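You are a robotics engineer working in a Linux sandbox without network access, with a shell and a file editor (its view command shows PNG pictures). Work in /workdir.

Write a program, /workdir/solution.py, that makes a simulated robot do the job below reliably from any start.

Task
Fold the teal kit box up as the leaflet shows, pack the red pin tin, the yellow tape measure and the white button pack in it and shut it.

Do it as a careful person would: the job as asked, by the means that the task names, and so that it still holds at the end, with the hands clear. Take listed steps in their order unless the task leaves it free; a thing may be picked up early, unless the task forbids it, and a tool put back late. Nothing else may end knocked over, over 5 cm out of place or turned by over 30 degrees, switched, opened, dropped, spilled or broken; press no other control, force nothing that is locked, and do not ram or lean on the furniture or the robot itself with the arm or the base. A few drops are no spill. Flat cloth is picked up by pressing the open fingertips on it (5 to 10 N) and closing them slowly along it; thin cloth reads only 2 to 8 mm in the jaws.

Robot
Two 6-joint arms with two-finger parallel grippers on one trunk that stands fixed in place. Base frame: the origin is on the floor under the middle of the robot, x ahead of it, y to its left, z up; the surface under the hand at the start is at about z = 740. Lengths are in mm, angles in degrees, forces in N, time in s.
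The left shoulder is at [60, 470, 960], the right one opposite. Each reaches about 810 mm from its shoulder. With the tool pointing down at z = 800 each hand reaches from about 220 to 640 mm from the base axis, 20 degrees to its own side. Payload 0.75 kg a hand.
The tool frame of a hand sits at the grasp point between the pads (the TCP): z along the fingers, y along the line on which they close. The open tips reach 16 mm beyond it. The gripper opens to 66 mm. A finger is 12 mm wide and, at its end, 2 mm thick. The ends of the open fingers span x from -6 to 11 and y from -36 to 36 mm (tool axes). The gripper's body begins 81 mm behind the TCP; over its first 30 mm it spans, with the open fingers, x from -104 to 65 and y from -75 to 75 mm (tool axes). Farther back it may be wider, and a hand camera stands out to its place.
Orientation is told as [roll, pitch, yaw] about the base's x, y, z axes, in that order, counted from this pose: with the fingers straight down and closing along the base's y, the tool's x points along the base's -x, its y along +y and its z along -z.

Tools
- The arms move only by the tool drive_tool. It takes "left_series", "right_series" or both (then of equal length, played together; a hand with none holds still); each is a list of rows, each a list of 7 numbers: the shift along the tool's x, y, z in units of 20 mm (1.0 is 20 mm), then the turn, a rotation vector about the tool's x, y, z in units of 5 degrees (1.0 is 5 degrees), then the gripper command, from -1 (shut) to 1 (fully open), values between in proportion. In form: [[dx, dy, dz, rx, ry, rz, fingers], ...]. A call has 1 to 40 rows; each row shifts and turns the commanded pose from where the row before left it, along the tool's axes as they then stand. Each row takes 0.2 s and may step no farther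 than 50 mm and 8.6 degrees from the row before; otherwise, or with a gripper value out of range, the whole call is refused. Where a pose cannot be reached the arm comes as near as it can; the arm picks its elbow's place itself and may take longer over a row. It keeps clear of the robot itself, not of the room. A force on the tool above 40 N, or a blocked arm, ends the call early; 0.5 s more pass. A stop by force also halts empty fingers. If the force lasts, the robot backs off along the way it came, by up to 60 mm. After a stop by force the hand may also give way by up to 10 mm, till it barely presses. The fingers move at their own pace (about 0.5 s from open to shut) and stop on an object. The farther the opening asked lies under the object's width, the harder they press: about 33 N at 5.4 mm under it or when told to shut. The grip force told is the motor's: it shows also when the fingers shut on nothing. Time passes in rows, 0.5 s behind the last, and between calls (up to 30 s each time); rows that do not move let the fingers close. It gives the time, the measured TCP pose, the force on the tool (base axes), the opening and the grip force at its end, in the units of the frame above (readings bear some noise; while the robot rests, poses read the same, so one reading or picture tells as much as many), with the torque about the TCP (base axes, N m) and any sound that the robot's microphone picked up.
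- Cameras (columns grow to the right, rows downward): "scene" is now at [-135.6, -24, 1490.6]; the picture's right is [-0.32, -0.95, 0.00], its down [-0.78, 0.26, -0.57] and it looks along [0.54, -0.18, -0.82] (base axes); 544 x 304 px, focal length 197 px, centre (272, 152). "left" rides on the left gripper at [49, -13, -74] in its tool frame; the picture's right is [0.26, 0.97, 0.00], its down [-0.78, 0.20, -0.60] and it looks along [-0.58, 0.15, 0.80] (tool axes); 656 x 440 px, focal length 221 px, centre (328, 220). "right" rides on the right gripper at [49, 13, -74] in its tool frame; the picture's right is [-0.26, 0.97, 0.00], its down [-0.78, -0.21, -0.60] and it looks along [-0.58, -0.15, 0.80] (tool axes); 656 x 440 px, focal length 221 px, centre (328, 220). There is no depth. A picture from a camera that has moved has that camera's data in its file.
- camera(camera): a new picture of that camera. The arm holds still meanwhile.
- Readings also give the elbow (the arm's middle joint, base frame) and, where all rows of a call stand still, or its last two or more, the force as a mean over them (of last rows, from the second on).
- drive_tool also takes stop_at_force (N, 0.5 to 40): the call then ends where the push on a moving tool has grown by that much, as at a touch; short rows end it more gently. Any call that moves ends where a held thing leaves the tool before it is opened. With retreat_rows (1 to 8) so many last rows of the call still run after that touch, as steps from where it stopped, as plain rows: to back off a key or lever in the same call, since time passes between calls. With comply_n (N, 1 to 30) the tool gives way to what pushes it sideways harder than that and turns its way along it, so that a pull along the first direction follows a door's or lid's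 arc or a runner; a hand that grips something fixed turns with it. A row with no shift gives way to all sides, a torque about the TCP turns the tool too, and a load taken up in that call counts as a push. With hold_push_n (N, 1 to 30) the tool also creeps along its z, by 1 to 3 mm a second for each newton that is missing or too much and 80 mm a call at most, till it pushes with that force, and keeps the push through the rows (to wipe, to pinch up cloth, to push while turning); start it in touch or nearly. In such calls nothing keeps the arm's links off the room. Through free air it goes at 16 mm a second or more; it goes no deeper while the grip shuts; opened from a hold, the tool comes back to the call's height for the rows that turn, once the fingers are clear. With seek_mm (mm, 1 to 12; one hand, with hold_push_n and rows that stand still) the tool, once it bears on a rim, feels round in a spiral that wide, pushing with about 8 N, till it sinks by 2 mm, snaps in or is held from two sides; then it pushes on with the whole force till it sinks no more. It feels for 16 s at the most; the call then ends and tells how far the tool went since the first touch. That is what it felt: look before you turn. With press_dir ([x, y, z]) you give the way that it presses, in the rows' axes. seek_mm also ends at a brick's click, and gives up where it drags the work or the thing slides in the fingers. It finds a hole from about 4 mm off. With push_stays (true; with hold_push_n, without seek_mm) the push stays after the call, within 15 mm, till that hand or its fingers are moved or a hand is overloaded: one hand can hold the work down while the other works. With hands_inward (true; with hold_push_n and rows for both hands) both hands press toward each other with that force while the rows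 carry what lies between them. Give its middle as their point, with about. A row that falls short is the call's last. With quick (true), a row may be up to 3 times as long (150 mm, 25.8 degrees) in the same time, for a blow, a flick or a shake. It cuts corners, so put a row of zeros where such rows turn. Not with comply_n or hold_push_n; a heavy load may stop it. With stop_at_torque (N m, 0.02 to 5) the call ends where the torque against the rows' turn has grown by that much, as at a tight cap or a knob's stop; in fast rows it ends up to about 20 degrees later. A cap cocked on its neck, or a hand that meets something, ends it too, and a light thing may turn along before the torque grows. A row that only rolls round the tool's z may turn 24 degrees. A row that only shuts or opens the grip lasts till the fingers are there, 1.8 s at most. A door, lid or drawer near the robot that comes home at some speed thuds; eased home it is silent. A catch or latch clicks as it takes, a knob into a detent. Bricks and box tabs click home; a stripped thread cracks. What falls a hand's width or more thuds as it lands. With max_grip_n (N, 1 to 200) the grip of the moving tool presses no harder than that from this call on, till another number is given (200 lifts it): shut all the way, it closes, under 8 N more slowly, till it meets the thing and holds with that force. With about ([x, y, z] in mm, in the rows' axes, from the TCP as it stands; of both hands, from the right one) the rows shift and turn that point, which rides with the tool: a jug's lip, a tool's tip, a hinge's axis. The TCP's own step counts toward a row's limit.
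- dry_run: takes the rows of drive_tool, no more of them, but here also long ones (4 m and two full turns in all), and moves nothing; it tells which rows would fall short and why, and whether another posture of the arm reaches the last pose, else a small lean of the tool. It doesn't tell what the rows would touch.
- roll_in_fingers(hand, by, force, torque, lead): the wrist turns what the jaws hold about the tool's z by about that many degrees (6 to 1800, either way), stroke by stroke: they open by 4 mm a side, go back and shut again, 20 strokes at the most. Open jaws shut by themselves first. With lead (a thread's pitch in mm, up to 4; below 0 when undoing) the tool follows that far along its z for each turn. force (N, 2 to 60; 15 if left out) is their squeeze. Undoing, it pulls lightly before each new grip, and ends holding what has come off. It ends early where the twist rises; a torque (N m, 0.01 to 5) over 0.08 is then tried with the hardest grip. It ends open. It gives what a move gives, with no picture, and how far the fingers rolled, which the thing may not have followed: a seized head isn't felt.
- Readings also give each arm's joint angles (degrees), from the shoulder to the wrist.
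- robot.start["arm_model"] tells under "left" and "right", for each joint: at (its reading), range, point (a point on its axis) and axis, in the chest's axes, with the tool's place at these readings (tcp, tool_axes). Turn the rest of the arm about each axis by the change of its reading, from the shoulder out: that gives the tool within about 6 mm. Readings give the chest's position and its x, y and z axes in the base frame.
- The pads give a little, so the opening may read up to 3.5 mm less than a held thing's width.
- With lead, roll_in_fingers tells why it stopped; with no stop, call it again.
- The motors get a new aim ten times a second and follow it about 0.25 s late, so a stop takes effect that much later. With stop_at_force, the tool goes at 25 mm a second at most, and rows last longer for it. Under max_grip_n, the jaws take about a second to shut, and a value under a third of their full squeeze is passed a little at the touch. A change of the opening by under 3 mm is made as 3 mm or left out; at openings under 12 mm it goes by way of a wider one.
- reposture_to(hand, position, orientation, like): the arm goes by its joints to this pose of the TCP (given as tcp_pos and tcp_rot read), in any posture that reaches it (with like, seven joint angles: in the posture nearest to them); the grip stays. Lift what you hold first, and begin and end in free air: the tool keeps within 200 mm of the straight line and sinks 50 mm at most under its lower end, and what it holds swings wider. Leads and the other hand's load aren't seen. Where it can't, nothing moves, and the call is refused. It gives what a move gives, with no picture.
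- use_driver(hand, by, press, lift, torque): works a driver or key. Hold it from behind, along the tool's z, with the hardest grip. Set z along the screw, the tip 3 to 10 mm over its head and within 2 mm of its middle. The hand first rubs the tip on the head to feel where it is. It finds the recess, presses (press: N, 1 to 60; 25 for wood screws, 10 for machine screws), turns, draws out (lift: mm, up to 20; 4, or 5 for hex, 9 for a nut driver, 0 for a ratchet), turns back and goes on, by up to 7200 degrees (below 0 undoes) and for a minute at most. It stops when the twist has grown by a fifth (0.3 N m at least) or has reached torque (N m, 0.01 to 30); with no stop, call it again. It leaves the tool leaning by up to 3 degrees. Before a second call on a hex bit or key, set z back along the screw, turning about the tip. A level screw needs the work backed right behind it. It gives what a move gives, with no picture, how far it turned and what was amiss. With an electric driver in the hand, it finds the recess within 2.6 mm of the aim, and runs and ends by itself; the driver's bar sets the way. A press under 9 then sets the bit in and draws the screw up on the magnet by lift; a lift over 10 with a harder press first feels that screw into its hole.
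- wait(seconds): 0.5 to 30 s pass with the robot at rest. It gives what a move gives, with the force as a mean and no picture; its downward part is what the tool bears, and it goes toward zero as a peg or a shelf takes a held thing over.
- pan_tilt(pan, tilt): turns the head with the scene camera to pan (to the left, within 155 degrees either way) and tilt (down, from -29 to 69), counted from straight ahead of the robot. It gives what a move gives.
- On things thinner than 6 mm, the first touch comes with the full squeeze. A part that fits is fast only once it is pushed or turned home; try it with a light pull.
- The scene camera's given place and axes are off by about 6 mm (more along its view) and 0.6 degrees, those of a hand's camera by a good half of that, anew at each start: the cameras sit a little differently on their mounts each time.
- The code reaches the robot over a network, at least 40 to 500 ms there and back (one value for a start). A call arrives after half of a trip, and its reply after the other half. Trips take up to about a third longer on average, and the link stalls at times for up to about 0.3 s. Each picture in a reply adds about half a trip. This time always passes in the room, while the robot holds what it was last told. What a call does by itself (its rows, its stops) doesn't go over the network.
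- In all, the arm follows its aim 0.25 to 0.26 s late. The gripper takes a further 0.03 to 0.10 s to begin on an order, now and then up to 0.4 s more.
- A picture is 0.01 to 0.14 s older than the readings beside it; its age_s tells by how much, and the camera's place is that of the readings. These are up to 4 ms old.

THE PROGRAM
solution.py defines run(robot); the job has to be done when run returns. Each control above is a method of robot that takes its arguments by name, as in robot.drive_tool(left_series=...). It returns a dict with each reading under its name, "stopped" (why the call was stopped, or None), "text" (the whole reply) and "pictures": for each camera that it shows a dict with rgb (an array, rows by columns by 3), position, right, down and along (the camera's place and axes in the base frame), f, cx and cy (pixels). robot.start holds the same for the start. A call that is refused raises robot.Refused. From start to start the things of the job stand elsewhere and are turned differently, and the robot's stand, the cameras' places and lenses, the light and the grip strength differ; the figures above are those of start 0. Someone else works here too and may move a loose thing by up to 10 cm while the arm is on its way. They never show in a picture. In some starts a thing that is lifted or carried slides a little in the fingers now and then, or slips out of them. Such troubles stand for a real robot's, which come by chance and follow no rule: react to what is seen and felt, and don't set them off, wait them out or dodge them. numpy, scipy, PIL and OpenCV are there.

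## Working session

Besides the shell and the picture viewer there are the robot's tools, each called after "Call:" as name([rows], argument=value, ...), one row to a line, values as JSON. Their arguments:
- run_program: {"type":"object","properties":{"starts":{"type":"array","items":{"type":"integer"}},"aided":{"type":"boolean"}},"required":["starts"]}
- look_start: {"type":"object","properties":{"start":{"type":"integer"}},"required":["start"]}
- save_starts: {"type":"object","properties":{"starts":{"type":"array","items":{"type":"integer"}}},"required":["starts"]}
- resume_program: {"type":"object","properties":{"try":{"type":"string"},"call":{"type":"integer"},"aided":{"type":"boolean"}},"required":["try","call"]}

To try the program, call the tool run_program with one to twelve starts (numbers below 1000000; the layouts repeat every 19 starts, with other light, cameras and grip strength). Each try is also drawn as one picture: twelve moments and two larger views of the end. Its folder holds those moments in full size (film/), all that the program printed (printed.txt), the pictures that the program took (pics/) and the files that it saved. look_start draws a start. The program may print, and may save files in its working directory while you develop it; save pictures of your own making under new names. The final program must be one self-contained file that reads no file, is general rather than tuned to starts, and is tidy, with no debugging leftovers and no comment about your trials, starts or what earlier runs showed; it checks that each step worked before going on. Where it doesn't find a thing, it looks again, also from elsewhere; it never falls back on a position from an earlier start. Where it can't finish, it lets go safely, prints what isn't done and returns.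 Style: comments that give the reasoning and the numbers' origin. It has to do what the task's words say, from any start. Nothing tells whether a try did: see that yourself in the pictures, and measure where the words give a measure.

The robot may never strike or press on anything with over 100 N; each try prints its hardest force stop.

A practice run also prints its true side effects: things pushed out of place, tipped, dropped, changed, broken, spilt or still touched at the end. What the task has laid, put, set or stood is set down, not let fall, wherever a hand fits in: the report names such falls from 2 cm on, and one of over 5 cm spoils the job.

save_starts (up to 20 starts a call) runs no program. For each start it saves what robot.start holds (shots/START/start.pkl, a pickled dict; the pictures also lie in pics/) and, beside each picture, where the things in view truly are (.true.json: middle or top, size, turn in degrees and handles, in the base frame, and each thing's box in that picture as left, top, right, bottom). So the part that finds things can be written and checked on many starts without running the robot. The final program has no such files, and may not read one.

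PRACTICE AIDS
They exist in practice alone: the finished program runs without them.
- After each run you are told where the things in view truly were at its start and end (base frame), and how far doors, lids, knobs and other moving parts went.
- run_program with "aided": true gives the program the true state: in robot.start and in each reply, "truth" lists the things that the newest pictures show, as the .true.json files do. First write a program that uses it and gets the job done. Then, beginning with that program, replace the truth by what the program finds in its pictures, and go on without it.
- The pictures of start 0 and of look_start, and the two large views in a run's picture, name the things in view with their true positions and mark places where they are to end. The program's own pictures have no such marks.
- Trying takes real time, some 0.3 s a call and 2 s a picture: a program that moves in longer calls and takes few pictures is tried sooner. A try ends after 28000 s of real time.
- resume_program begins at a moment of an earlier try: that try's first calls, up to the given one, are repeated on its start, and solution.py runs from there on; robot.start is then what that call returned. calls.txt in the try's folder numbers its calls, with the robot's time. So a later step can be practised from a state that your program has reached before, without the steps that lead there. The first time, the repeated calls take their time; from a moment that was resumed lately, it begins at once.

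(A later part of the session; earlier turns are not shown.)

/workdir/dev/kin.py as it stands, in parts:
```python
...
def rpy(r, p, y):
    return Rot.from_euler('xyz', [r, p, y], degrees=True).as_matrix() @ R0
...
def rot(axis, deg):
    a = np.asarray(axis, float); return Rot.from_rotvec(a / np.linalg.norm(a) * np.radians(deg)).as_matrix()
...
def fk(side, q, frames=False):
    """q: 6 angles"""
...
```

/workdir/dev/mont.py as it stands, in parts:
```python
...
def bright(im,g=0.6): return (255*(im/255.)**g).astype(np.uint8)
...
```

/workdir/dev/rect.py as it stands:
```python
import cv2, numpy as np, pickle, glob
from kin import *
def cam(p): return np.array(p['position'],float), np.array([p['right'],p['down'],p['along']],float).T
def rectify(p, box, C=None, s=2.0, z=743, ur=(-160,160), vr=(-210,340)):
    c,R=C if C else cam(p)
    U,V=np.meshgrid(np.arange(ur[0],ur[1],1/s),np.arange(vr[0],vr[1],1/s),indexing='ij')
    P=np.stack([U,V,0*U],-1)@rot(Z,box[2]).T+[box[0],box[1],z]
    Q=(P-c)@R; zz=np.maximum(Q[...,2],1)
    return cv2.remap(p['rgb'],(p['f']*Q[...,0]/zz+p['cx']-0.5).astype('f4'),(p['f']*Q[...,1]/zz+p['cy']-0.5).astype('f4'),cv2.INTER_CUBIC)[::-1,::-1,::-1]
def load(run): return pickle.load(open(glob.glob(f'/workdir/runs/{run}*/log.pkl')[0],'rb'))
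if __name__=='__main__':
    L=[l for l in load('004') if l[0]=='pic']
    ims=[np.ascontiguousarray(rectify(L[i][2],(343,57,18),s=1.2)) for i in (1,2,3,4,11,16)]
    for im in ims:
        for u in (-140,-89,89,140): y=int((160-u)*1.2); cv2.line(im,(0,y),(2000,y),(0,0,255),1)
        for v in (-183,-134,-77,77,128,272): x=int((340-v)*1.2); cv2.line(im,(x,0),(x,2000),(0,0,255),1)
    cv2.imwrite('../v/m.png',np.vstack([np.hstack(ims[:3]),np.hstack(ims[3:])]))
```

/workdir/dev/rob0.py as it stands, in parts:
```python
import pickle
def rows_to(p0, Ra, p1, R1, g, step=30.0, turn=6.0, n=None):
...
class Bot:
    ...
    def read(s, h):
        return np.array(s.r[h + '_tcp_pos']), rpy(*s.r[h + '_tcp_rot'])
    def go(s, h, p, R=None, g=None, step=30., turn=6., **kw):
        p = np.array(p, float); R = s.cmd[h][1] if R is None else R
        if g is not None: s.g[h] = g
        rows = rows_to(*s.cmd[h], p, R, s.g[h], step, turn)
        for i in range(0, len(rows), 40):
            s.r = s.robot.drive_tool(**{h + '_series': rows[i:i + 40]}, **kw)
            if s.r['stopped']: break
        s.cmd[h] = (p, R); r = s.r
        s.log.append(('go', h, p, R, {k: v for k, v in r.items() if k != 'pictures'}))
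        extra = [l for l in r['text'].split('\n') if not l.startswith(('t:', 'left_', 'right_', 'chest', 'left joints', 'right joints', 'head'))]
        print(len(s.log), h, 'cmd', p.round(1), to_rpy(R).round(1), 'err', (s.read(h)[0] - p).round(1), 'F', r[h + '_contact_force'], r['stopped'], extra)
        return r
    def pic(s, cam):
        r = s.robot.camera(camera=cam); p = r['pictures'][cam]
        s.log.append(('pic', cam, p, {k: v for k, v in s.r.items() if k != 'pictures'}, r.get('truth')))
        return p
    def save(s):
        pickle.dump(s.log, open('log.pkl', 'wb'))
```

View /workdir/v/m.png

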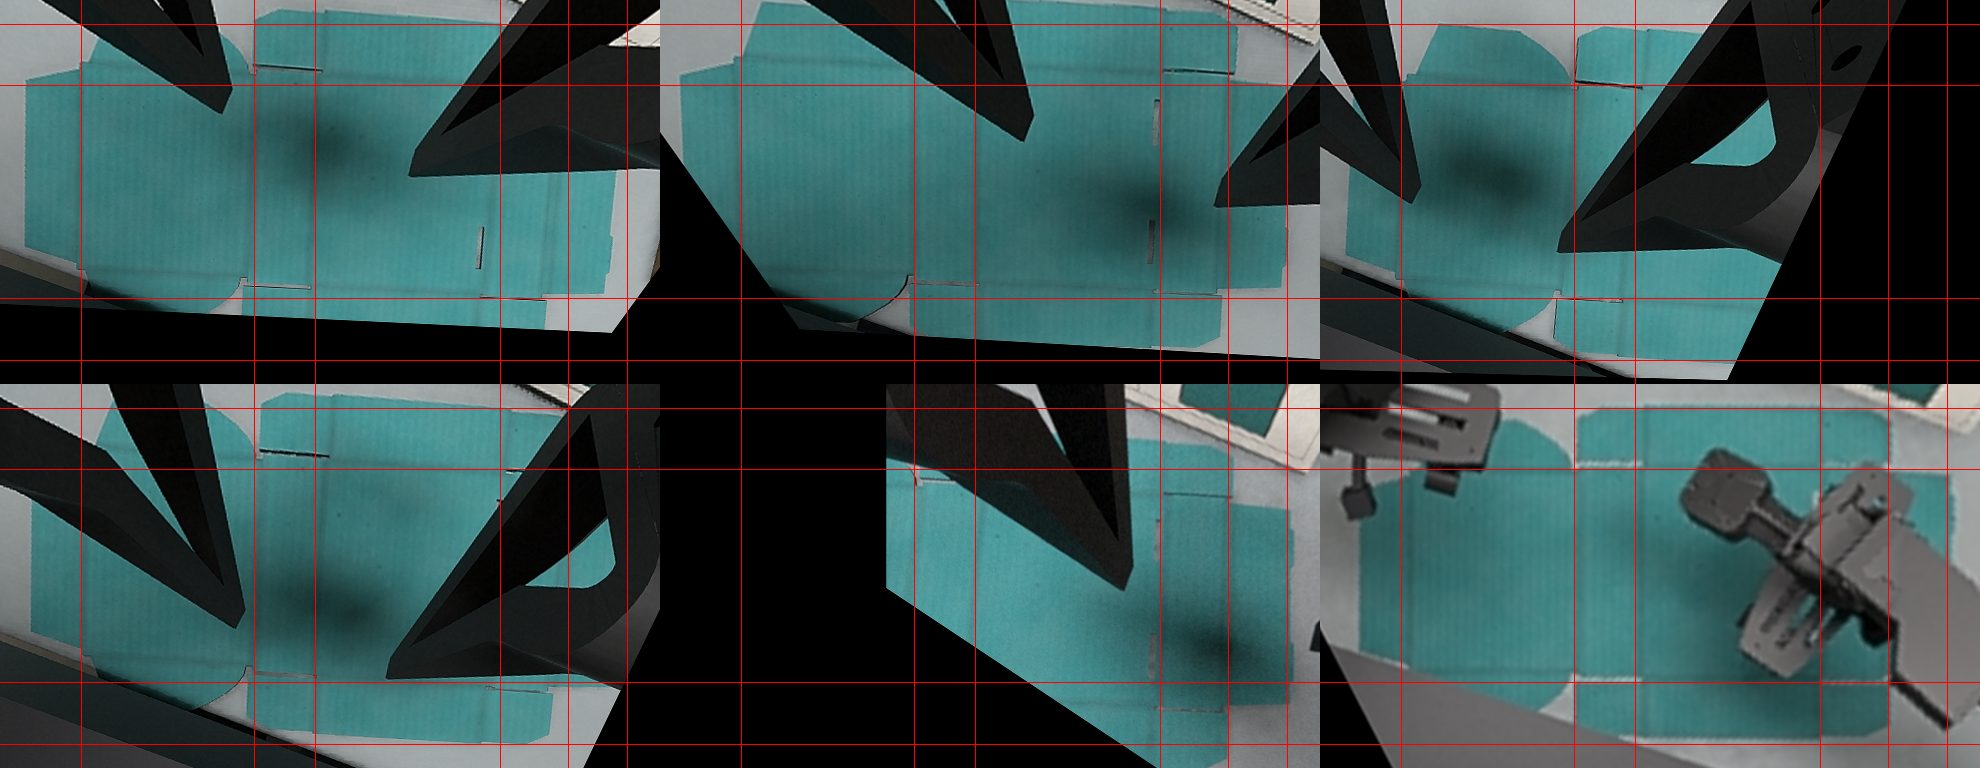

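```bash
cd /workdir/dev; cat > ba.py <<'EOF'
from rect import *
from scipy.optimize import least_squares
from scipy.ndimage import map_coordinates
np.set_printoptions(suppress=True,precision=1,linewidth=200)
# half outline (u>=0), counter-clockwise seen from above, from front middle to back middle
H=np.array([(0,-181),(35,-181),(36,-184),(64,-184),(65,-181),(86,-181),(86,-134),(89,-134),(89,-78),(91.5,-78),(91.5,-131),(126,-131),(138,-115),(138,-73),(140,-73),(140,73),(138,73),(138,115),(126,130),(91.5,130),(91.5,78),(89,78),(89,128),(85,128),(85,133),(97,138),(110,147),(122,160),(131,175),(131,243),(85,265),(85,272),(81,272),(70,319),(0,319)],float)
SLOT=np.array([(32,-74),(32,-70),(68,-70),(68,-74)],float)
def segs(H,SLOT):
    S=[(H[i],H[i+1]) for i in range(len(H)-1)]+[(SLOT[i],SLOT[(i+1)%4]) for i in range(4)]
    m=np.array([-1,1]); S+=[(b*m,a*m) for a,b in S]
    return np.array(S)
def toW(uv,z,box): return np.c_[uv,np.zeros(len(uv))]@rot(Z,box[2]).T+np.c_[np.full(len(uv),box[0]),np.full(len(uv),box[1]),z]
def proj(p,C,P):
    Q=(P-C[0])@C[1]; return np.c_[p['f']*Q[:,0]/Q[:,2]+p['cx']-.5,p['f']*Q[:,1]/Q[:,2]+p['cy']-.5],Q[:,2]
def adj(C,x): return C[0]+x[:3], Rot.from_rotvec(np.radians(x[3:6])).as_matrix()@C[1]
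def samples(S,skip):
    idx=[];t=[]
    for i,(a,b) in enumerate(S):
        l=np.linalg.norm(b-a)
        if l<9 or i in skip: continue
        for k in np.linspace(3/l,1-3/l,max(2,int(l/4))): idx.append(i); t.append(k)
    return np.array(idx),np.array(t)
def pts(S,idx,t,C,box):
    a,b=S[idx,0],S[idx,1]; uv=a+(b-a)*t[:,None]; d=(b-a)/np.linalg.norm(b-a,axis=1)[:,None]; n=np.c_[d[:,1],-d[:,0]]
    P=toW(uv,np.full(len(uv),743.),box); N=np.c_[n,0*t]@rot(Z,box[2]).T
    P[:,2]-=3*(((C[0]-P)*N).sum(1)>0)
    return P,N,np.c_[d,0*t]@rot(Z,box[2]).T
def search(p,C,S,idx,t,box,w):
    im=p['rgb'].astype('f4'); T=(im[...,1]+im[...,2])/2-im[...,0]; V=im.mean(2)
    P,N,D=pts(S,idx,t,C,box); x,z=proj(p,C,P); e=proj(p,C,P+D)[0]-x; e/=np.linalg.norm(e,axis=1)[:,None]
    n=np.c_[e[:,1],-e[:,0]]; n*=np.sign(((proj(p,C,P+N)[0]-x)*n).sum(1))[:,None]
    k=np.arange(-w-3,w+3.1,.5); G=x[:,None]+n[:,None]*k[None,:,None]
    pr=map_coordinates(T,[G[...,1],G[...,0]],order=1,cval=np.nan); pv=map_coordinates(V,[G[...,1],G[...,0]],order=1,cval=0)
    g=np.nan_to_num(pr[:,:-4]-pr[:,4:]); kk=k[2:-2]; g[:,:4]=0; g[:,-4:]=0
    vout=np.concatenate([pv[:,8:],np.repeat(pv[:,-1:],4,1)],1); g2=g*(vout>80)
    j=np.clip(g2.argmax(1),3,g.shape[1]-4); r=np.arange(len(j)); W=np.stack([np.maximum(g[r,j+o]-0.4*g[r,j],0) for o in range(-3,4)],1)+1e-9
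    off=kk[j]+.5*(W*np.arange(-3,4)).sum(1)/W.sum(1); good=(g2[r,j]>18)&(z>20)
    return good,x+n*off[:,None],n
def fitcam(p,box,S,idx,t,x=None,ws=(25,18,12,8,5,3,3)):
    C0=cam(p); x=np.zeros(6) if x is None else x
    for w in ws:
        good,y,n=search(p,adj(C0,x),S,idx,t,box,w); P=pts(S,idx,t,adj(C0,x),box)[0][good]
        f=lambda x:np.r_[((proj(p,adj(C0,x),P)[0]-y[good])*n[good]).sum(1),x[:3]/10,x[3:]/3]
        s=least_squares(f,x,loss='soft_l1' if w>8 else 'cauchy',f_scale=max(.5,w/6)); x=s.x
    return x,good,y,n,s.fun[:-6]
if __name__=='__main__':
    box=(343,57,18); L=[l for l in load('004') if l[0]=='pic'][:16]
    nH=len(H)+3; skip={8,10-1,19,21}; skip|={len(H)-1+i for i in range(4)}; skip|={i+nH for i in skip}
    S=segs(H,SLOT); idx,t=samples(S,skip); xs=[fitcam(l[2],box,S,idx,t)[0] for l in L]
    Hc=H.copy()
    for it in range(3):
        obs=[search(l[2],adj(cam(l[2]),x),S,idx,t,box,4-it*.5) for l,x in zip(L,xs)]
        def f(v):
            S=segs(v[:H.size].reshape(-1,2),SLOT); out=[(v[:H.size]-H.ravel())/3]
            for i,(l,(good,y,n)) in enumerate(zip(L,obs)):
                x=v[H.size+6*i:][:6]; C=adj(cam(l[2]),x)
                out+=[((proj(l[2],C,pts(S,idx[good],t[good],C,box)[0])[0]-y[good])*n[good]).sum(1),x[:3]/10,x[3:]/3]
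            out.append([30*(v[2*14]+v[2*15]-280)]); return np.concatenate(out)
        s=least_squares(f,np.r_[Hc.ravel(),np.ravel(xs)],loss='cauchy',f_scale=.5,max_nfev=12); Hc=s.x[:H.size].reshape(-1,2); xs=s.x[H.size:].reshape(-1,6); S=segs(Hc,SLOT)
        print(np.median(np.abs(s.fun)))
    print([tuple(map(float,h.round(1))) for h in Hc])
    for l,x in zip(L,xs):
        h=l[1]; C0=cam(l[2]); C=adj(C0,x); tcp=np.array(l[3][h+'_tcp_pos']); tip=tcp+16*rpy(*l[3][h+'_tcp_rot'])[:,2]
        print(h,x,'tip',C[0]+C[1]@C0[1].T@(tip-C0[0])-tip,np.delete(l[3][h+'_joint angles'],2),l[3][h+'_contact_force'])
    ims=np.array([rectify(l[2],box,adj(cam(l[2]),x),s=3.4) for l,x in zip(L,xs)]).astype('f4')
    w=np.zeros(ims.shape[:3],'f4')
    for i,(l,x) in enumerate(zip(L,xs)):
        C=adj(cam(l[2]),x); U,V=np.meshgrid(np.arange(-160,160,1/3.4),np.arange(-210,340,1/3.4),indexing='ij'); P=toW(np.c_[U.ravel(),V.ravel()],np.full(U.size,743.),box)
        d=np.linalg.norm(P-C[0],axis=1).reshape(U.shape)[::-1,::-1]; w[i]=cv2.erode((cv2.blur(ims[i].mean(2),(15,15))>75).astype('u1'),np.ones((31,31)))*((C[0][2]-743)/d*100/d)**8
    cv2.imwrite('../v/m.png',(ims*w[...,None]).sum(0)/(w.sum(0)[...,None]+1e-12))
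EOF
time python3 ba.py
```

```text
0.1366983124334759
0.10594048137846354
0.0885351058654886
[(-0.0, -183.8), (35.0, -184.0), (36.0, -186.9), (64.0, -186.8), (65.0, -184.0), (83.2, -183.8), (86.1, -134.0), (90.0, -134.0), (89.9, -78.0), (91.5, -78.0), (91.5, -133.6), (128.0, -133.6), (138.0, -113.6), (137.9, -73.0), (139.9, -73.0), (140.1, 73.0), (138.1, 73.0), (138.3, 111.8), (128.3, 131.3), (91.5, 131.3), (91.5, 78.0), (89.0, 78.0), (89.0, 128.0), (85.0, 128.0), (84.6, 134.3), (96.8, 137.8), (108.8, 148.9), (118.1, 163.3), (127.6, 180.4), (127.8, 247.7), (84.9, 264.7), (85.0, 272.0), (79.9, 271.7), (68.2, 314.5), (-0.0, 314.3)]
left [-2.2  0.6  4.7 -2.4  1.1  3.4] tip [-4.8 -1.6  3.6] [ 36.3  11.2 108.2   6.4  69.1  33.6] [4.5, -4.5, -1.3]
left [ 2.6  1.8  5.1 -2.   2.2  3.2] tip [-1.9  0.1  3.4] [48.7 25.1 86.5  7.6 75.  46.1] [-3.4, 5.5, -0.5]
left [ 3.7  2.5  4.4 -1.6  2.6  2.3] tip [-1.2  1.3  2.2] [58.6 44.1 52.5  4.3 86.3 57.8] [-5.7, 8.9, -0.6]
left [ 1.8 -0.6  5.  -1.7  1.5  4.2] tip [-1.8 -2.7  4.3] [ 42.1  15.3 116.3  14.9  64.7  33.6] [4.4, -4.7, -2.8]
left [ 3.5  0.9  5.9 -1.5  2.2  3.7] tip [-1.2 -1.1  5. ] [53.7 28.6 92.  16.9 72.  46.5] [-2.9, 5.4, 1.8]
left [ -1.1 -10.8   3.    1.    0.    4.3] tip [-2.1 -8.   3.3] [ 24.2  24.6 103.2   9.4  71.   19.9] [1.8, -2.5, -1.3]
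left [ 9.  -2.3 -4.4 -0.1  2.5  4.9] tip [ 3.5  0.  -5.7] [39.  31.4 87.9  7.2 68.8 35.7] [-4.9, 4.7, 1.7]
left [-2.2  5.1  0.9 -2.   2.1  3.9] tip [-5.3  2.5  0.7] [ 51.5  25.  100.   -6.7  74.4 -17.1] [3.9, -4.8, -2.4]
left [ 0.3  5.   0.9 -1.8  2.5  3.1] tip [-2.6  3.   0.7] [ 57.5  40.6  69.3  -2.9  80.  -13.8] [-4.1, 6.7, 0.2]
left [-4.   2.8 -0.2 -3.   1.6  3.5] tip [-3.8 -0.2  1.3] [ 31.   -9.1 126.3  -0.1  62.9 -41. ] [4.1, -3.5, -1.1]
right [-4.   4.8 -8.  -0.9 -5.8  3.1] tip [ 6.3  5.4 -3.9] [46.  20.7 93.1  6.6 73.5 43.7] [-4.8, -6.3, -0.7]
right [-2.8  5.8 -7.4 -0.1 -5.2  2.5] tip [ 6.4  7.2 -4. ] [53.9 36.3 67.8  7.3 82.5 52.4] [-5.4, -8.0, -0.8]
right [-2.   3.  -8.1  0.1 -4.9  2.9] tip [ 7.1  4.2 -6.3] [52.8 36.5 80.6 15.2 75.6 47. ] [0.4, 1.0, 2.9]
right [-1.7  5.3 -7.1 -0.6 -4.9  2.2] tip [ 6.9  5.6 -3.8] [45.4 55.1 44.7  6.7 88.  44.6] [-9.3, -9.0, -0.3]
right [ 0.  11.6 -4.4  0.3 -4.5  3.1] tip [ 6.2 13.5 -2.3] [ 55.3  48.1  57.6  -3.5  85.3 -15.6] [7.1, 10.1, -1.2]
right [-0.6 11.4 -3.5  0.6 -4.5  2.9] tip [ 4.3 14.  -0.7] [ 60.9  48.8  54.   -1.1  78.1 -11.2] [-5.9, -10.9, -0.4][ WARN:0@16.249] global loadsave.cpp:1063 imwrite_ Unsupported depth image for selected encoder is fallbacked to CV_8U.

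real	0m16.486s
user	0m19.227s
sys	0m1.642s
```

View /workdir/v/m.png

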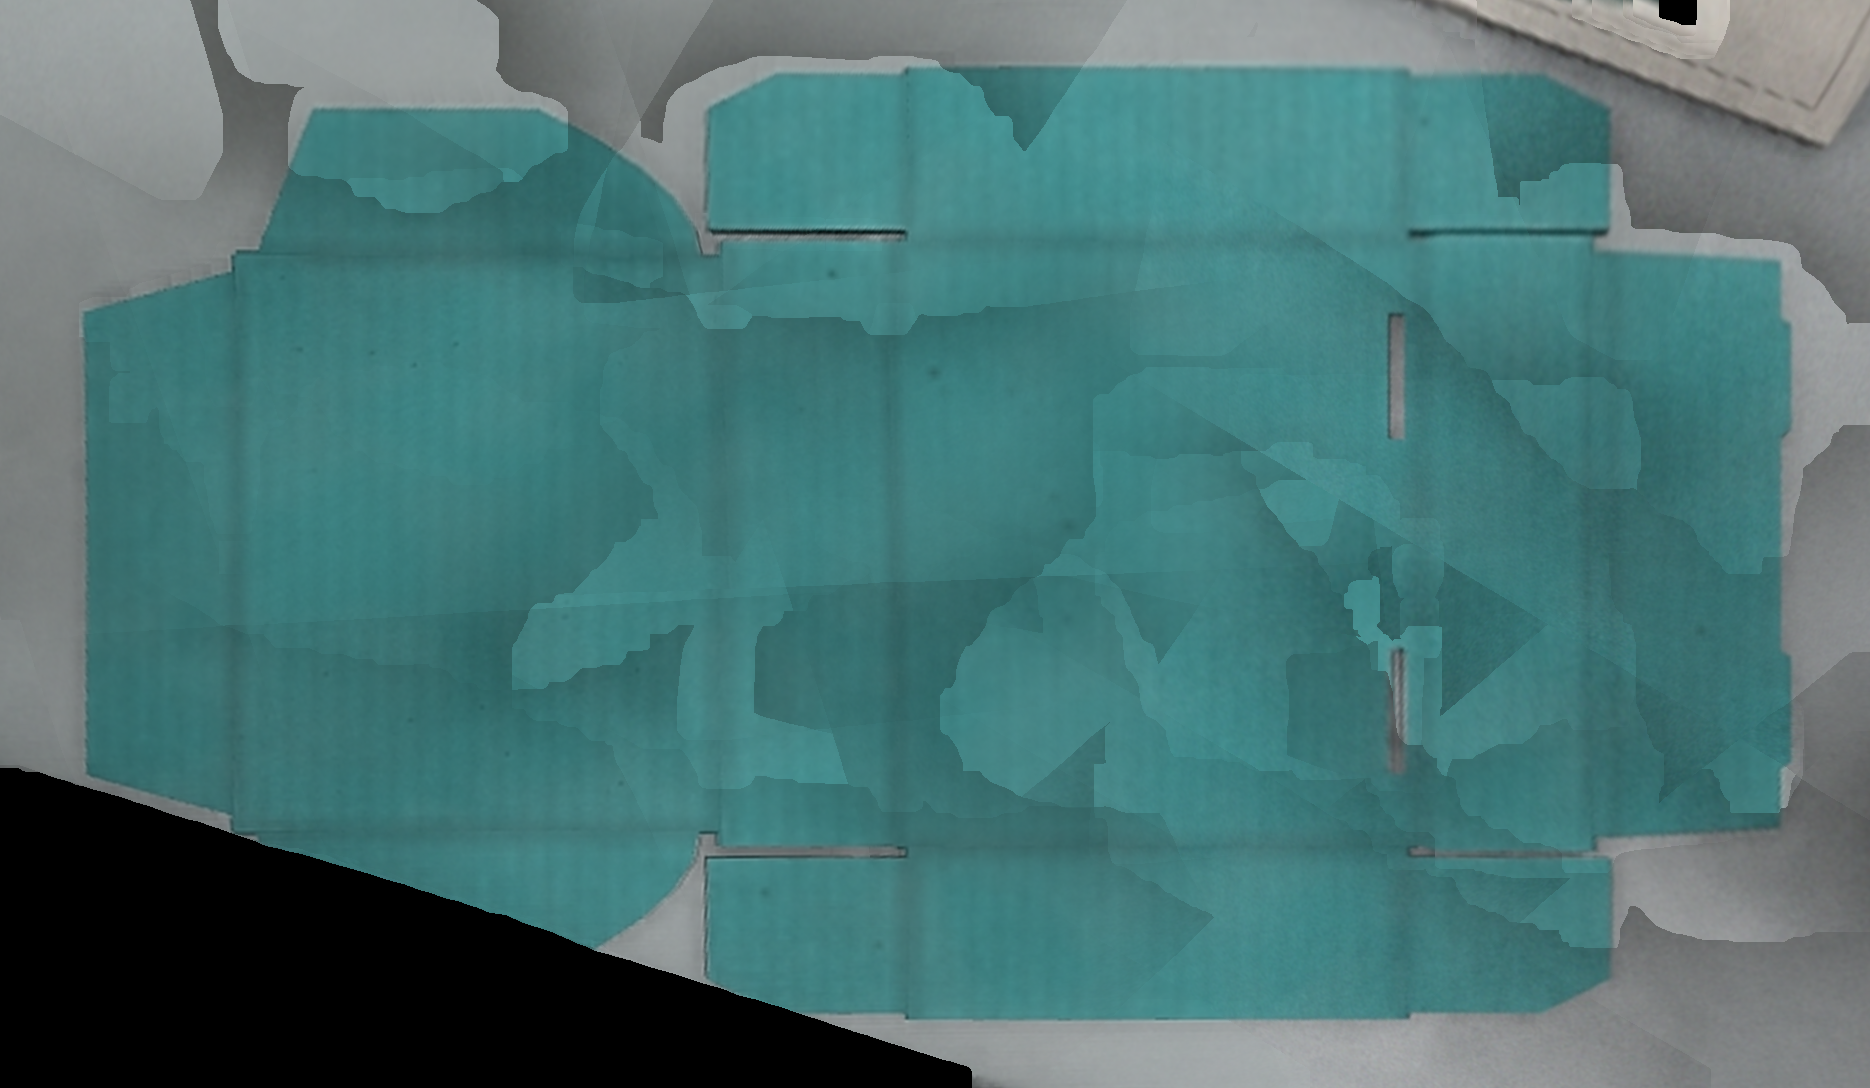

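```bash
cd /workdir/dev; cat > hinges.py <<'EOF'
import json, numpy as np
from scipy.optimize import least_squares
np.set_printoptions(suppress=True,precision=2,linewidth=200)
obs=[];P0=[]
for i in range(19):
    T={}
    for c in ['scene','left','right']:
        for t in json.load(open(f'../shots/{i}/pics/000_{c}.true.json'))['things']: T[t['name']]=t
    b=T['teal kit box']; P0.append([*b['centre'][:2],b['yaw']]); obs.append((i,'base','centre',b['centre'][:2]))
    for n,t in T.items():
        if 'pivot' in t:
            obs+=[(i,n[13:],'centre',t['centre'][:2]),(i,n[13:],'pivot',t['pivot'][:2])]
            if 'handles' in t: obs.append((i,n[13:],'h',t['handles'][0][:2]))
keys=sorted({(o[1],o[2]) for o in obs}); P0=np.array(P0)
def loc(P):
    L={k:[] for k in keys}
    for i,n,k,p in obs:
        a=np.radians(P[i,2]); d=np.array(p)-P[i,:2]; L[n,k].append([d[0]*np.cos(a)+d[1]*np.sin(a),-d[0]*np.sin(a)+d[1]*np.cos(a)])
    return {k:np.array(v) for k,v in L.items()}
s=least_squares(lambda x:np.concatenate([(v-v.mean(0)).ravel() for v in loc(x.reshape(-1,3)).values()]+[x-P0.ravel()]),P0.ravel())
for k,v in loc(s.x.reshape(-1,3)).items(): print(k,len(v),v.mean(0))
np.save('trueposes.npy',s.x.reshape(-1,3)); print(s.x.reshape(-1,3)[3])
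EOF
python3 hinges.py
cat > cal.py <<'EOF'
from ba import *
import ba
H=np.array([(-0.0, -183.8), (35.0, -184.0), (36.0, -186.9), (64.0, -186.8), (65.0, -184.0), (83.2, -183.8), (86.1, -134.0), (90.0, -134.0), (89.9, -78.0), (91.5, -78.0), (91.5, -133.6), (128.0, -133.6), (138.0, -113.6), (137.9, -73.0), (139.9, -73.0), (140.1, 73.0), (138.1, 73.0), (138.3, 111.8), (128.3, 131.3), (91.5, 131.3), (91.5, 78.0), (89.0, 78.0), (89.0, 128.0), (85.0, 128.0), (84.6, 134.3), (96.8, 137.8), (108.8, 148.9), (118.1, 163.3), (127.6, 180.4), (127.8, 247.7), (84.9, 264.7), (85.0, 272.0), (79.9, 271.7), (68.2, 314.5), (-0.0, 314.3)])+[0,1.1]
box=tuple(np.load('trueposes.npy')[3]); L=[l for l in load('004') if l[0]=='pic'][:16]
nH=len(H)+3; skip={8,10-1,19,21}; skip|={len(H)-1+i for i in range(4)}; skip|={i+nH for i in skip}
S=segs(H,SLOT); idx,t=samples(S,skip); F=[fitcam(l[2],box,S,idx,t) for l in L]
for h in ('left','right'):
    D=[]
    for l,(x,good,y,n,res) in zip(L,F):
        if l[1]!=h: continue
        C=cam(l[2]); q=np.delete(l[3][h+'_joint angles'],2); p,R=fk(h,q)
        tp,tR=np.array(l[3][h+'_tcp_pos']),rpy(*l[3][h+'_tcp_rot'])
        print('mount',tR.T@(C[0]-tp),(tR.T@C[1]).T.ravel().round(3).tolist()) if not D else 0
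        k=np.abs(res)<1; D.append((l[2],q,(R.T@(C[0]-p),R.T@C[1]),pts(S,idx,t,adj(C,x),box)[0][good][k],y[good][k],n[good][k],res[k]))
    for name,w in [('joint',[1]*6+[0]*6+[0]*3+[0]*3),('joint+mount',[1]*12+[0]*6),('+base',[1]*15+[0]*3),('+flex',[1]*12+[0]*3+[1]*3),('all',[1]*18)]:
        w=np.array(w)
        def f(v):
            v=v*w; out=[]
            for pc,q,M,P,y,n,_ in D:
                p,R,fr=fk(h,q,True); g=np.array([np.cross(p-120*R[:,2]-fr[j][0],-Z)@fr[j][1] for j in (1,2,4)])/400
                dq=v[:6].copy(); dq[[1,2,4]]+=v[15:18]*g
                p,R=fk(h,q+dq); m=adj(M,v[6:12]); C=(p+v[12:15]+R@m[0],R@m[1]); out.append(((proj(pc,C,P)[0]-y)*n).sum(1))
            return out
        s=least_squares(lambda v:np.r_[np.concatenate(f(v))/2,v/np.r_[[3]*6,[3]*3,[.4]*3,[3]*3,[1]*3]],np.zeros(18))
        print(h,name,s.x,np.array([r.std() for r in f(s.x)]).round(2).tolist())
    print([d[-1].std().round(2).item() for d in D])
EOF
python3 cal.py
```

```text
('back wall', 'centre') 19 [  0.24 102.21]
('back wall', 'pivot') 19 [ 0.17 76.58]
('base', 'centre') 19 [0. 0.]
('front wall', 'centre') 19 [  -0.44 -102.11]
('front wall', 'pivot') 19 [ -0.25 -76.7 ]
('inner wall', 'centre') 18 [  -0.56 -159.64]
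('inner wall', 'h') 18 [  -0.75 -176.81]
('inner wall', 'pivot') 18 [  -0.38 -134.38]
('left back ear', 'centre') 14 [-114.36  102.03]
('left back ear', 'h') 14 [-104.05  123.93]
('left back ear', 'pivot') 14 [-115.2    73.58]
('left front ear', 'centre') 9 [-114.8 -102.3]
('left front ear', 'h') 9 [-104.71 -125.  ]
('left front ear', 'pivot') 9 [-115.56  -73.  ]
('left lid wing', 'centre') 5 [-103.41  202.88]
('left lid wing', 'h') 5 [-118.87  214.82]
('left lid wing', 'pivot') 5 [-84.02 199.43]
('left side', 'centre') 17 [-114.8     0.34]
('left side', 'pivot') 17 [-89.2    0.16]
('lid', 'centre') 7 [  0.46 199.37]
('lid', 'pivot') 7 [  0.27 127.46]
('right back ear', 'centre') 16 [114.73 101.43]
('right back ear', 'h') 16 [110.52 123.28]
('right back ear', 'pivot') 16 [115.33  72.91]
('right front ear', 'centre') 16 [ 113.96 -102.79]
('right front ear', 'h') 16 [ 109.8 -125.6]
('right front ear', 'pivot') 16 [115.05 -73.52]
('right lid wing', 'centre') 7 [104.34 202.17]
('right lid wing', 'h') 7 [119.97 214.16]
('right lid wing', 'pivot') 7 [ 84.74 199.02]
('right side', 'centre') 19 [114.47  -0.42]
('right side', 'pivot') 19 [88.92 -0.24]
('wall top', 'centre') 19 [  -0.42 -131.16]
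('wall top', 'pivot') 19 [  -0.51 -127.69]
[342.71  57.05  17.84]
mount [ 49.4 -13.  -73.3] [0.256, 0.967, -0.0, -0.777, 0.206, -0.595, -0.575, 0.152, 0.804]
left joint [-1.3 -0.7  0.8  3.2 -0.1  0.7  0.   0.   0.   0.   0.   0.   0.   0.   0.   0.   0.   0. ] [0.82, 0.57, 1.0, 1.03, 0.59, 0.37, 0.26, 0.84, 1.12, 0.77]
left joint+mount [-1.4  0.2  0.4  3.3 -0.1  0.2  3.4  0.9 -3.5  0.2 -0.5 -0.3  0.   0.   0.   0.   0.   0. ] [0.77, 0.58, 0.34, 0.67, 0.73, 0.55, 0.48, 0.78, 0.97, 0.52]
left +base [-1.3  0.   0.2  3.5 -0.1  0.4  1.9 -0.6  0.5 -0.  -0.3 -0.   0.5  4.2  2.5  0.   0.   0. ] [0.19, 0.31, 0.23, 0.23, 0.32, 0.16, 0.21, 0.25, 0.24, 0.23]
left +flex [-1.3 -1.3  1.   3.2 -0.3  0.4  1.2  0.2 -1.6  0.1 -0.1 -0.2 -0.   0.   0.   0.7 -0.2  0. ] [0.6, 0.5, 0.44, 0.66, 0.58, 0.72, 0.49, 0.7, 0.69, 0.44]
left all [-1.2 -0.2  0.4  3.5 -0.1  0.5  1.8 -0.6  0.2 -0.  -0.3 -0.   0.5  4.   1.7  0.1 -0.2  0.1] [0.19, 0.31, 0.23, 0.24, 0.33, 0.16, 0.19, 0.27, 0.23, 0.24]
[0.11, 0.16, 0.18, 0.15, 0.14, 0.09, 0.09, 0.17, 0.17, 0.22]
mount [ 48.2  13.8 -73.4] [-0.257, 0.966, 0.0, -0.777, -0.207, -0.594, -0.574, -0.153, 0.804]
right joint [ 1.7 -0.2  0.9 -4.  -4.1 -0.1  0.   0.   0.   0.   0.   0.   0.   0.   0.   0.   0.   0. ] [0.24, 0.94, 0.92, 2.46, 1.95, 0.91]
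right joint+mount [ 1.8  0.4 -0.  -3.6 -3.  -0.1 -2.9 -1.5 -2.1  0.2 -0.1 -0.   0.   0.   0.   0.   0.   0. ] [0.94, 0.51, 0.84, 0.77, 0.61, 0.46]
right +base [ 1.2  0.6 -0.1 -4.  -3.1 -0.5 -2.7 -3.1 -5.1 -0.3 -0.2  0.  -7.2  4.3 -1.3  0.   0.   0. ] [0.26, 0.24, 0.36, 0.17, 0.22, 0.18]
right +flex [ 1.7 -1.6  0.3 -3.4 -3.3 -0.2 -4.6 -0.4  1.2  0.4  0.1 -0.   0.  -0.  -0.   0.9  0.7  0.1] [0.98, 0.63, 0.58, 0.88, 0.56, 0.3]
right all [ 1.2 -0.3 -0.2 -4.  -3.2 -0.5 -3.8 -2.5 -2.7 -0.2 -0.   0.  -7.   4.1 -1.1  0.4  0.8  0.5] [0.28, 0.25, 0.19, 0.23, 0.22, 0.16]
[0.15, 0.17, 0.15, 0.14, 0.15, 0.14]
```

```bash
cd /workdir/dev; cat > t3.py <<'EOF'
def run(robot):
    b = Bot(robot)
    try:
        b.go('right', [330, -420, 860], rpy(0, 0, 0))
        b.go('left', [330, 520, 860], rpy(0, 0, 0))
        for g in (1, .5, 0, -.5, -1):
            for h in ('left','right'):
                b.go(h, *b.cmd[h], g=g); b.go(h, *b.cmd[h], g=g); b.pic(h)
        b.go('right', [300, -150, 900], rpy(0, -50, 90), g=1)
        b.go('left', [300, 0, 880], rpy(0, 0, 0), g=-1); b.pic('right')
        b.go('left', [300, 0, 880], rpy(0, 0, -90), g=-1); b.pic('right')
        b.go('left', [300, 0, 880], rpy(0, 0, -90), g=1); b.pic('right')
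    finally:
        b.save()
EOF
sed -i "s/        print(len(s.log), h,/        print(file=LOG, *(len(s.log), h,/; s/r\['stopped'\], extra)/r['stopped'], extra), flush=True)/; s/^import pickle/import pickle\nLOG = open('log.txt', 'w')/" rob0.py; cat kin.py rob0.py t3.py > ../solution.py
python3 -c "
from kin import *
import pickle
np.set_printoptions(suppress=True,precision=1)
for i in range(0,19,3):
    d=pickle.load(open(f'../shots/{i}/start.pkl','rb'))
    print(*[rpy(*d[h+'_tcp_rot']).T@(np.array(d['pictures'][h]['position'])-d[h+'_tcp_pos']) for h in ('left','right')])
"
```

```text
[ 48.6 -11.9 -73.8] [ 48.4  13.5 -73.5]
[ 49.3 -13.4 -73.9] [ 48.8  13.  -73.8]
[ 49.7 -13.4 -74. ] [ 48.8  13.3 -73.6]
[ 49.  -14.1 -74. ] [ 49.1  12.7 -73.4]
[ 49.7 -12.  -74.1] [ 48.7  13.2 -73.4]
[ 47.2 -12.9 -74.4] [ 48.4  12.7 -73.3]
[ 48.8 -11.7 -74.1] [ 48.5  13.3 -73.3]
```

Call:
run_program(starts=[6])

```text
start 6: the program ran to its end; ended at 46 s after 39 calls; force stops 0; side effects: none; picture: runs/005_start6/film.png
truly, at the start (base frame, mm): teal kit box middle [287.0, 42.0, 741.0], turned -17.0 degrees; red pin tin middle [482.0, -280.0, 759.0], turned 75.0 degrees; teal kit box inside top [288.0, 44.0, 743.0], turned -17.0 degrees; yellow tape measure middle [397.0, -252.0, 758.0], turned 52.0 degrees; white button pack middle [311.0, -224.0, 759.0], turned 68.0 degrees; teal kit box right side middle [396.0, 8.0, 741.0], turned to 0.0 degrees (shut 90.0, open 0.0); notions board middle [397.0, -252.0, 744.0], turned 72.0 degrees; teal kit box right front ear middle [365.0, -90.0, 741.0], turned to -0.0 degrees (shut 90.0, open 0.0); teal kit box front wall middle [256.0, -55.0, 741.0], turned to -0.0 degrees (shut 90.0, open 0.0);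 teal kit box right back ear middle [427.0, 105.0, 741.0], turned to 0.0 degrees (shut 90.0, open 0.0); teal kit box wall top middle [248.0, -83.0, 741.0], turned to -0.0 degrees (shut 90.0, open 0.0); teal kit box back wall middle [318.0, 140.0, 741.0], turned to -0.0 degrees (shut 90.0, open 0.0); box leaflet middle [580.0, 110.0, 873.0], turned -94.0 degrees; teal kit box inner wall middle [239.0, -110.0, 741.0], turned to -0.0 degrees (shut 90.0, open 0.0); teal kit box left side middle [178.0, 77.0, 741.0], turned to 0.0 degrees (shut 90.0, open 0.0); teal kit box right lid wing middle [447.0, 204.0, 741.0], turned to 0.0 degrees (shut 90.0, open 0.0)
truly, at the end (base frame, mm): teal kit box middle [287.0, 42.0, 741.0], turned -17.0 degrees; teal kit box inside top [288.0, 44.0, 743.0], turned -17.0 degrees; yellow tape measure middle [397.0, -252.0, 758.0], turned 52.0 degrees; white button pack middle [311.0, -224.0, 759.0], turned 68.0 degrees; teal kit box front wall middle [256.0, -55.0, 741.0], turned to -0.0 degrees (shut 90.0, open 0.0); teal kit box wall top middle [248.0, -83.0, 741.0], turned to -0.0 degrees (shut 90.0, open 0.0); teal kit box right side middle [396.0, 8.0, 741.0], turned to 0.0 degrees (shut 90.0, open 0.0); teal kit box inner wall middle [239.0, -110.0, 741.0], turned to -0.0 degrees (shut 90.0, open 0.0); teal kit box right front ear middle [365.0, -90.0, 741.0], turned to -0.0 degrees (shut 90.0, open 0.0); teal kit box back wall middle [318.0, 140.0, 741.0], turned to -0.0 degrees (shut 90.0, open 0.0); teal kit box left side middle [178.0, 77.0, 741.0], turned to 0.0 degrees (shut 90.0, open 0.0); notions board middle [397.0, -252.0, 744.0], turned 72.0 degrees; teal kit box left front ear middle [147.0, -21.0, 741.0], turned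 to -0.0 degrees (shut 90.0, open 0.0); teal kit box right back ear middle [427.0, 105.0, 741.0], turned to 0.0 degrees (shut 90.0, open 0.0); teal kit box left back ear middle [208.0, 174.0, 741.0], turned to 0.0 degrees (shut 90.0, open 0.0); teal kit box lid middle [347.0, 233.0, 741.0], turned to 0.0 degrees (shut 90.0, open 0.0)
truly, parts that move: teal kit box right side turns from 90 (shut) to 0 (open) degrees: 0 at the start, 0 to 0 on the way, 0 at the end; teal kit box right front ear turns from 90 (shut) to 0 (open) degrees: -0 at the start, -0 to -0 on the way, -0 at the end; teal kit box front wall turns from 90 (shut) to 0 (open) degrees: -0 at the start, -0 to -0 on the way, -0 at the end; teal kit box right back ear turns from 90 (shut) to 0 (open) degrees: 0 at the start, 0 to 0 on the way, 0 at the end; teal kit box wall top turns from 90 (shut) to 0 (open) degrees: -0 at the start, -0 to -0 on the way, -0 at the end; teal kit box back wall turns from 90 (shut) to 0 (open) degrees: -0 at the start, -0 to -0 on the way, -0 at the end; teal kit box inner wall turns from 90 (shut) to 0 (open) degrees: -0 at the start, -0 to -0 on the way, -0 at the end; teal kit box left side turns from 90 (shut) to 0 (open) degrees: 0 at the start, 0 to 0 on the way, 0 at the end
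```

```bash
cd /workdir/dev; python3 -c "
from rect import *
from mont import *
L=[l for l in load('005') if l[0]=='pic']
print([(l[1],l[3][l[1]+'_opening']) for l in L])
ims=[]
for i in (0,2,4,6,8,1):
    im=bright(L[i][2]['rgb'][130:290,240:420,::-1],.5); im=cv2.resize(im,None,fx=3.5,fy=3.5,interpolation=cv2.INTER_CUBIC); ims.append(im)
cv2.imwrite('../v/m.png',np.vstack([np.hstack(ims[:3]),np.hstack(ims[3:])]))
ims=[cv2.resize(bright(cv2.rotate(L[i][2]['rgb'][...,::-1],cv2.ROTATE_180)[40:300,220:450],.5),None,fx=2.8,fy=2.8,interpolation=cv2.INTER_CUBIC) for i in (10,11,12)]
cv2.imwrite('../v/m1.png',np.hstack(ims))
"
```

```text
[('left', 66.0), ('right', 66.0), ('left', 49.9), ('right', 49.9), ('left', 32.9), ('right', 32.9), ('left', 17.0), ('right', 17.0), ('left', 0.0), ('right', 0.0), ('right', 65.8), ('right', 65.8), ('right', 65.8)]
```

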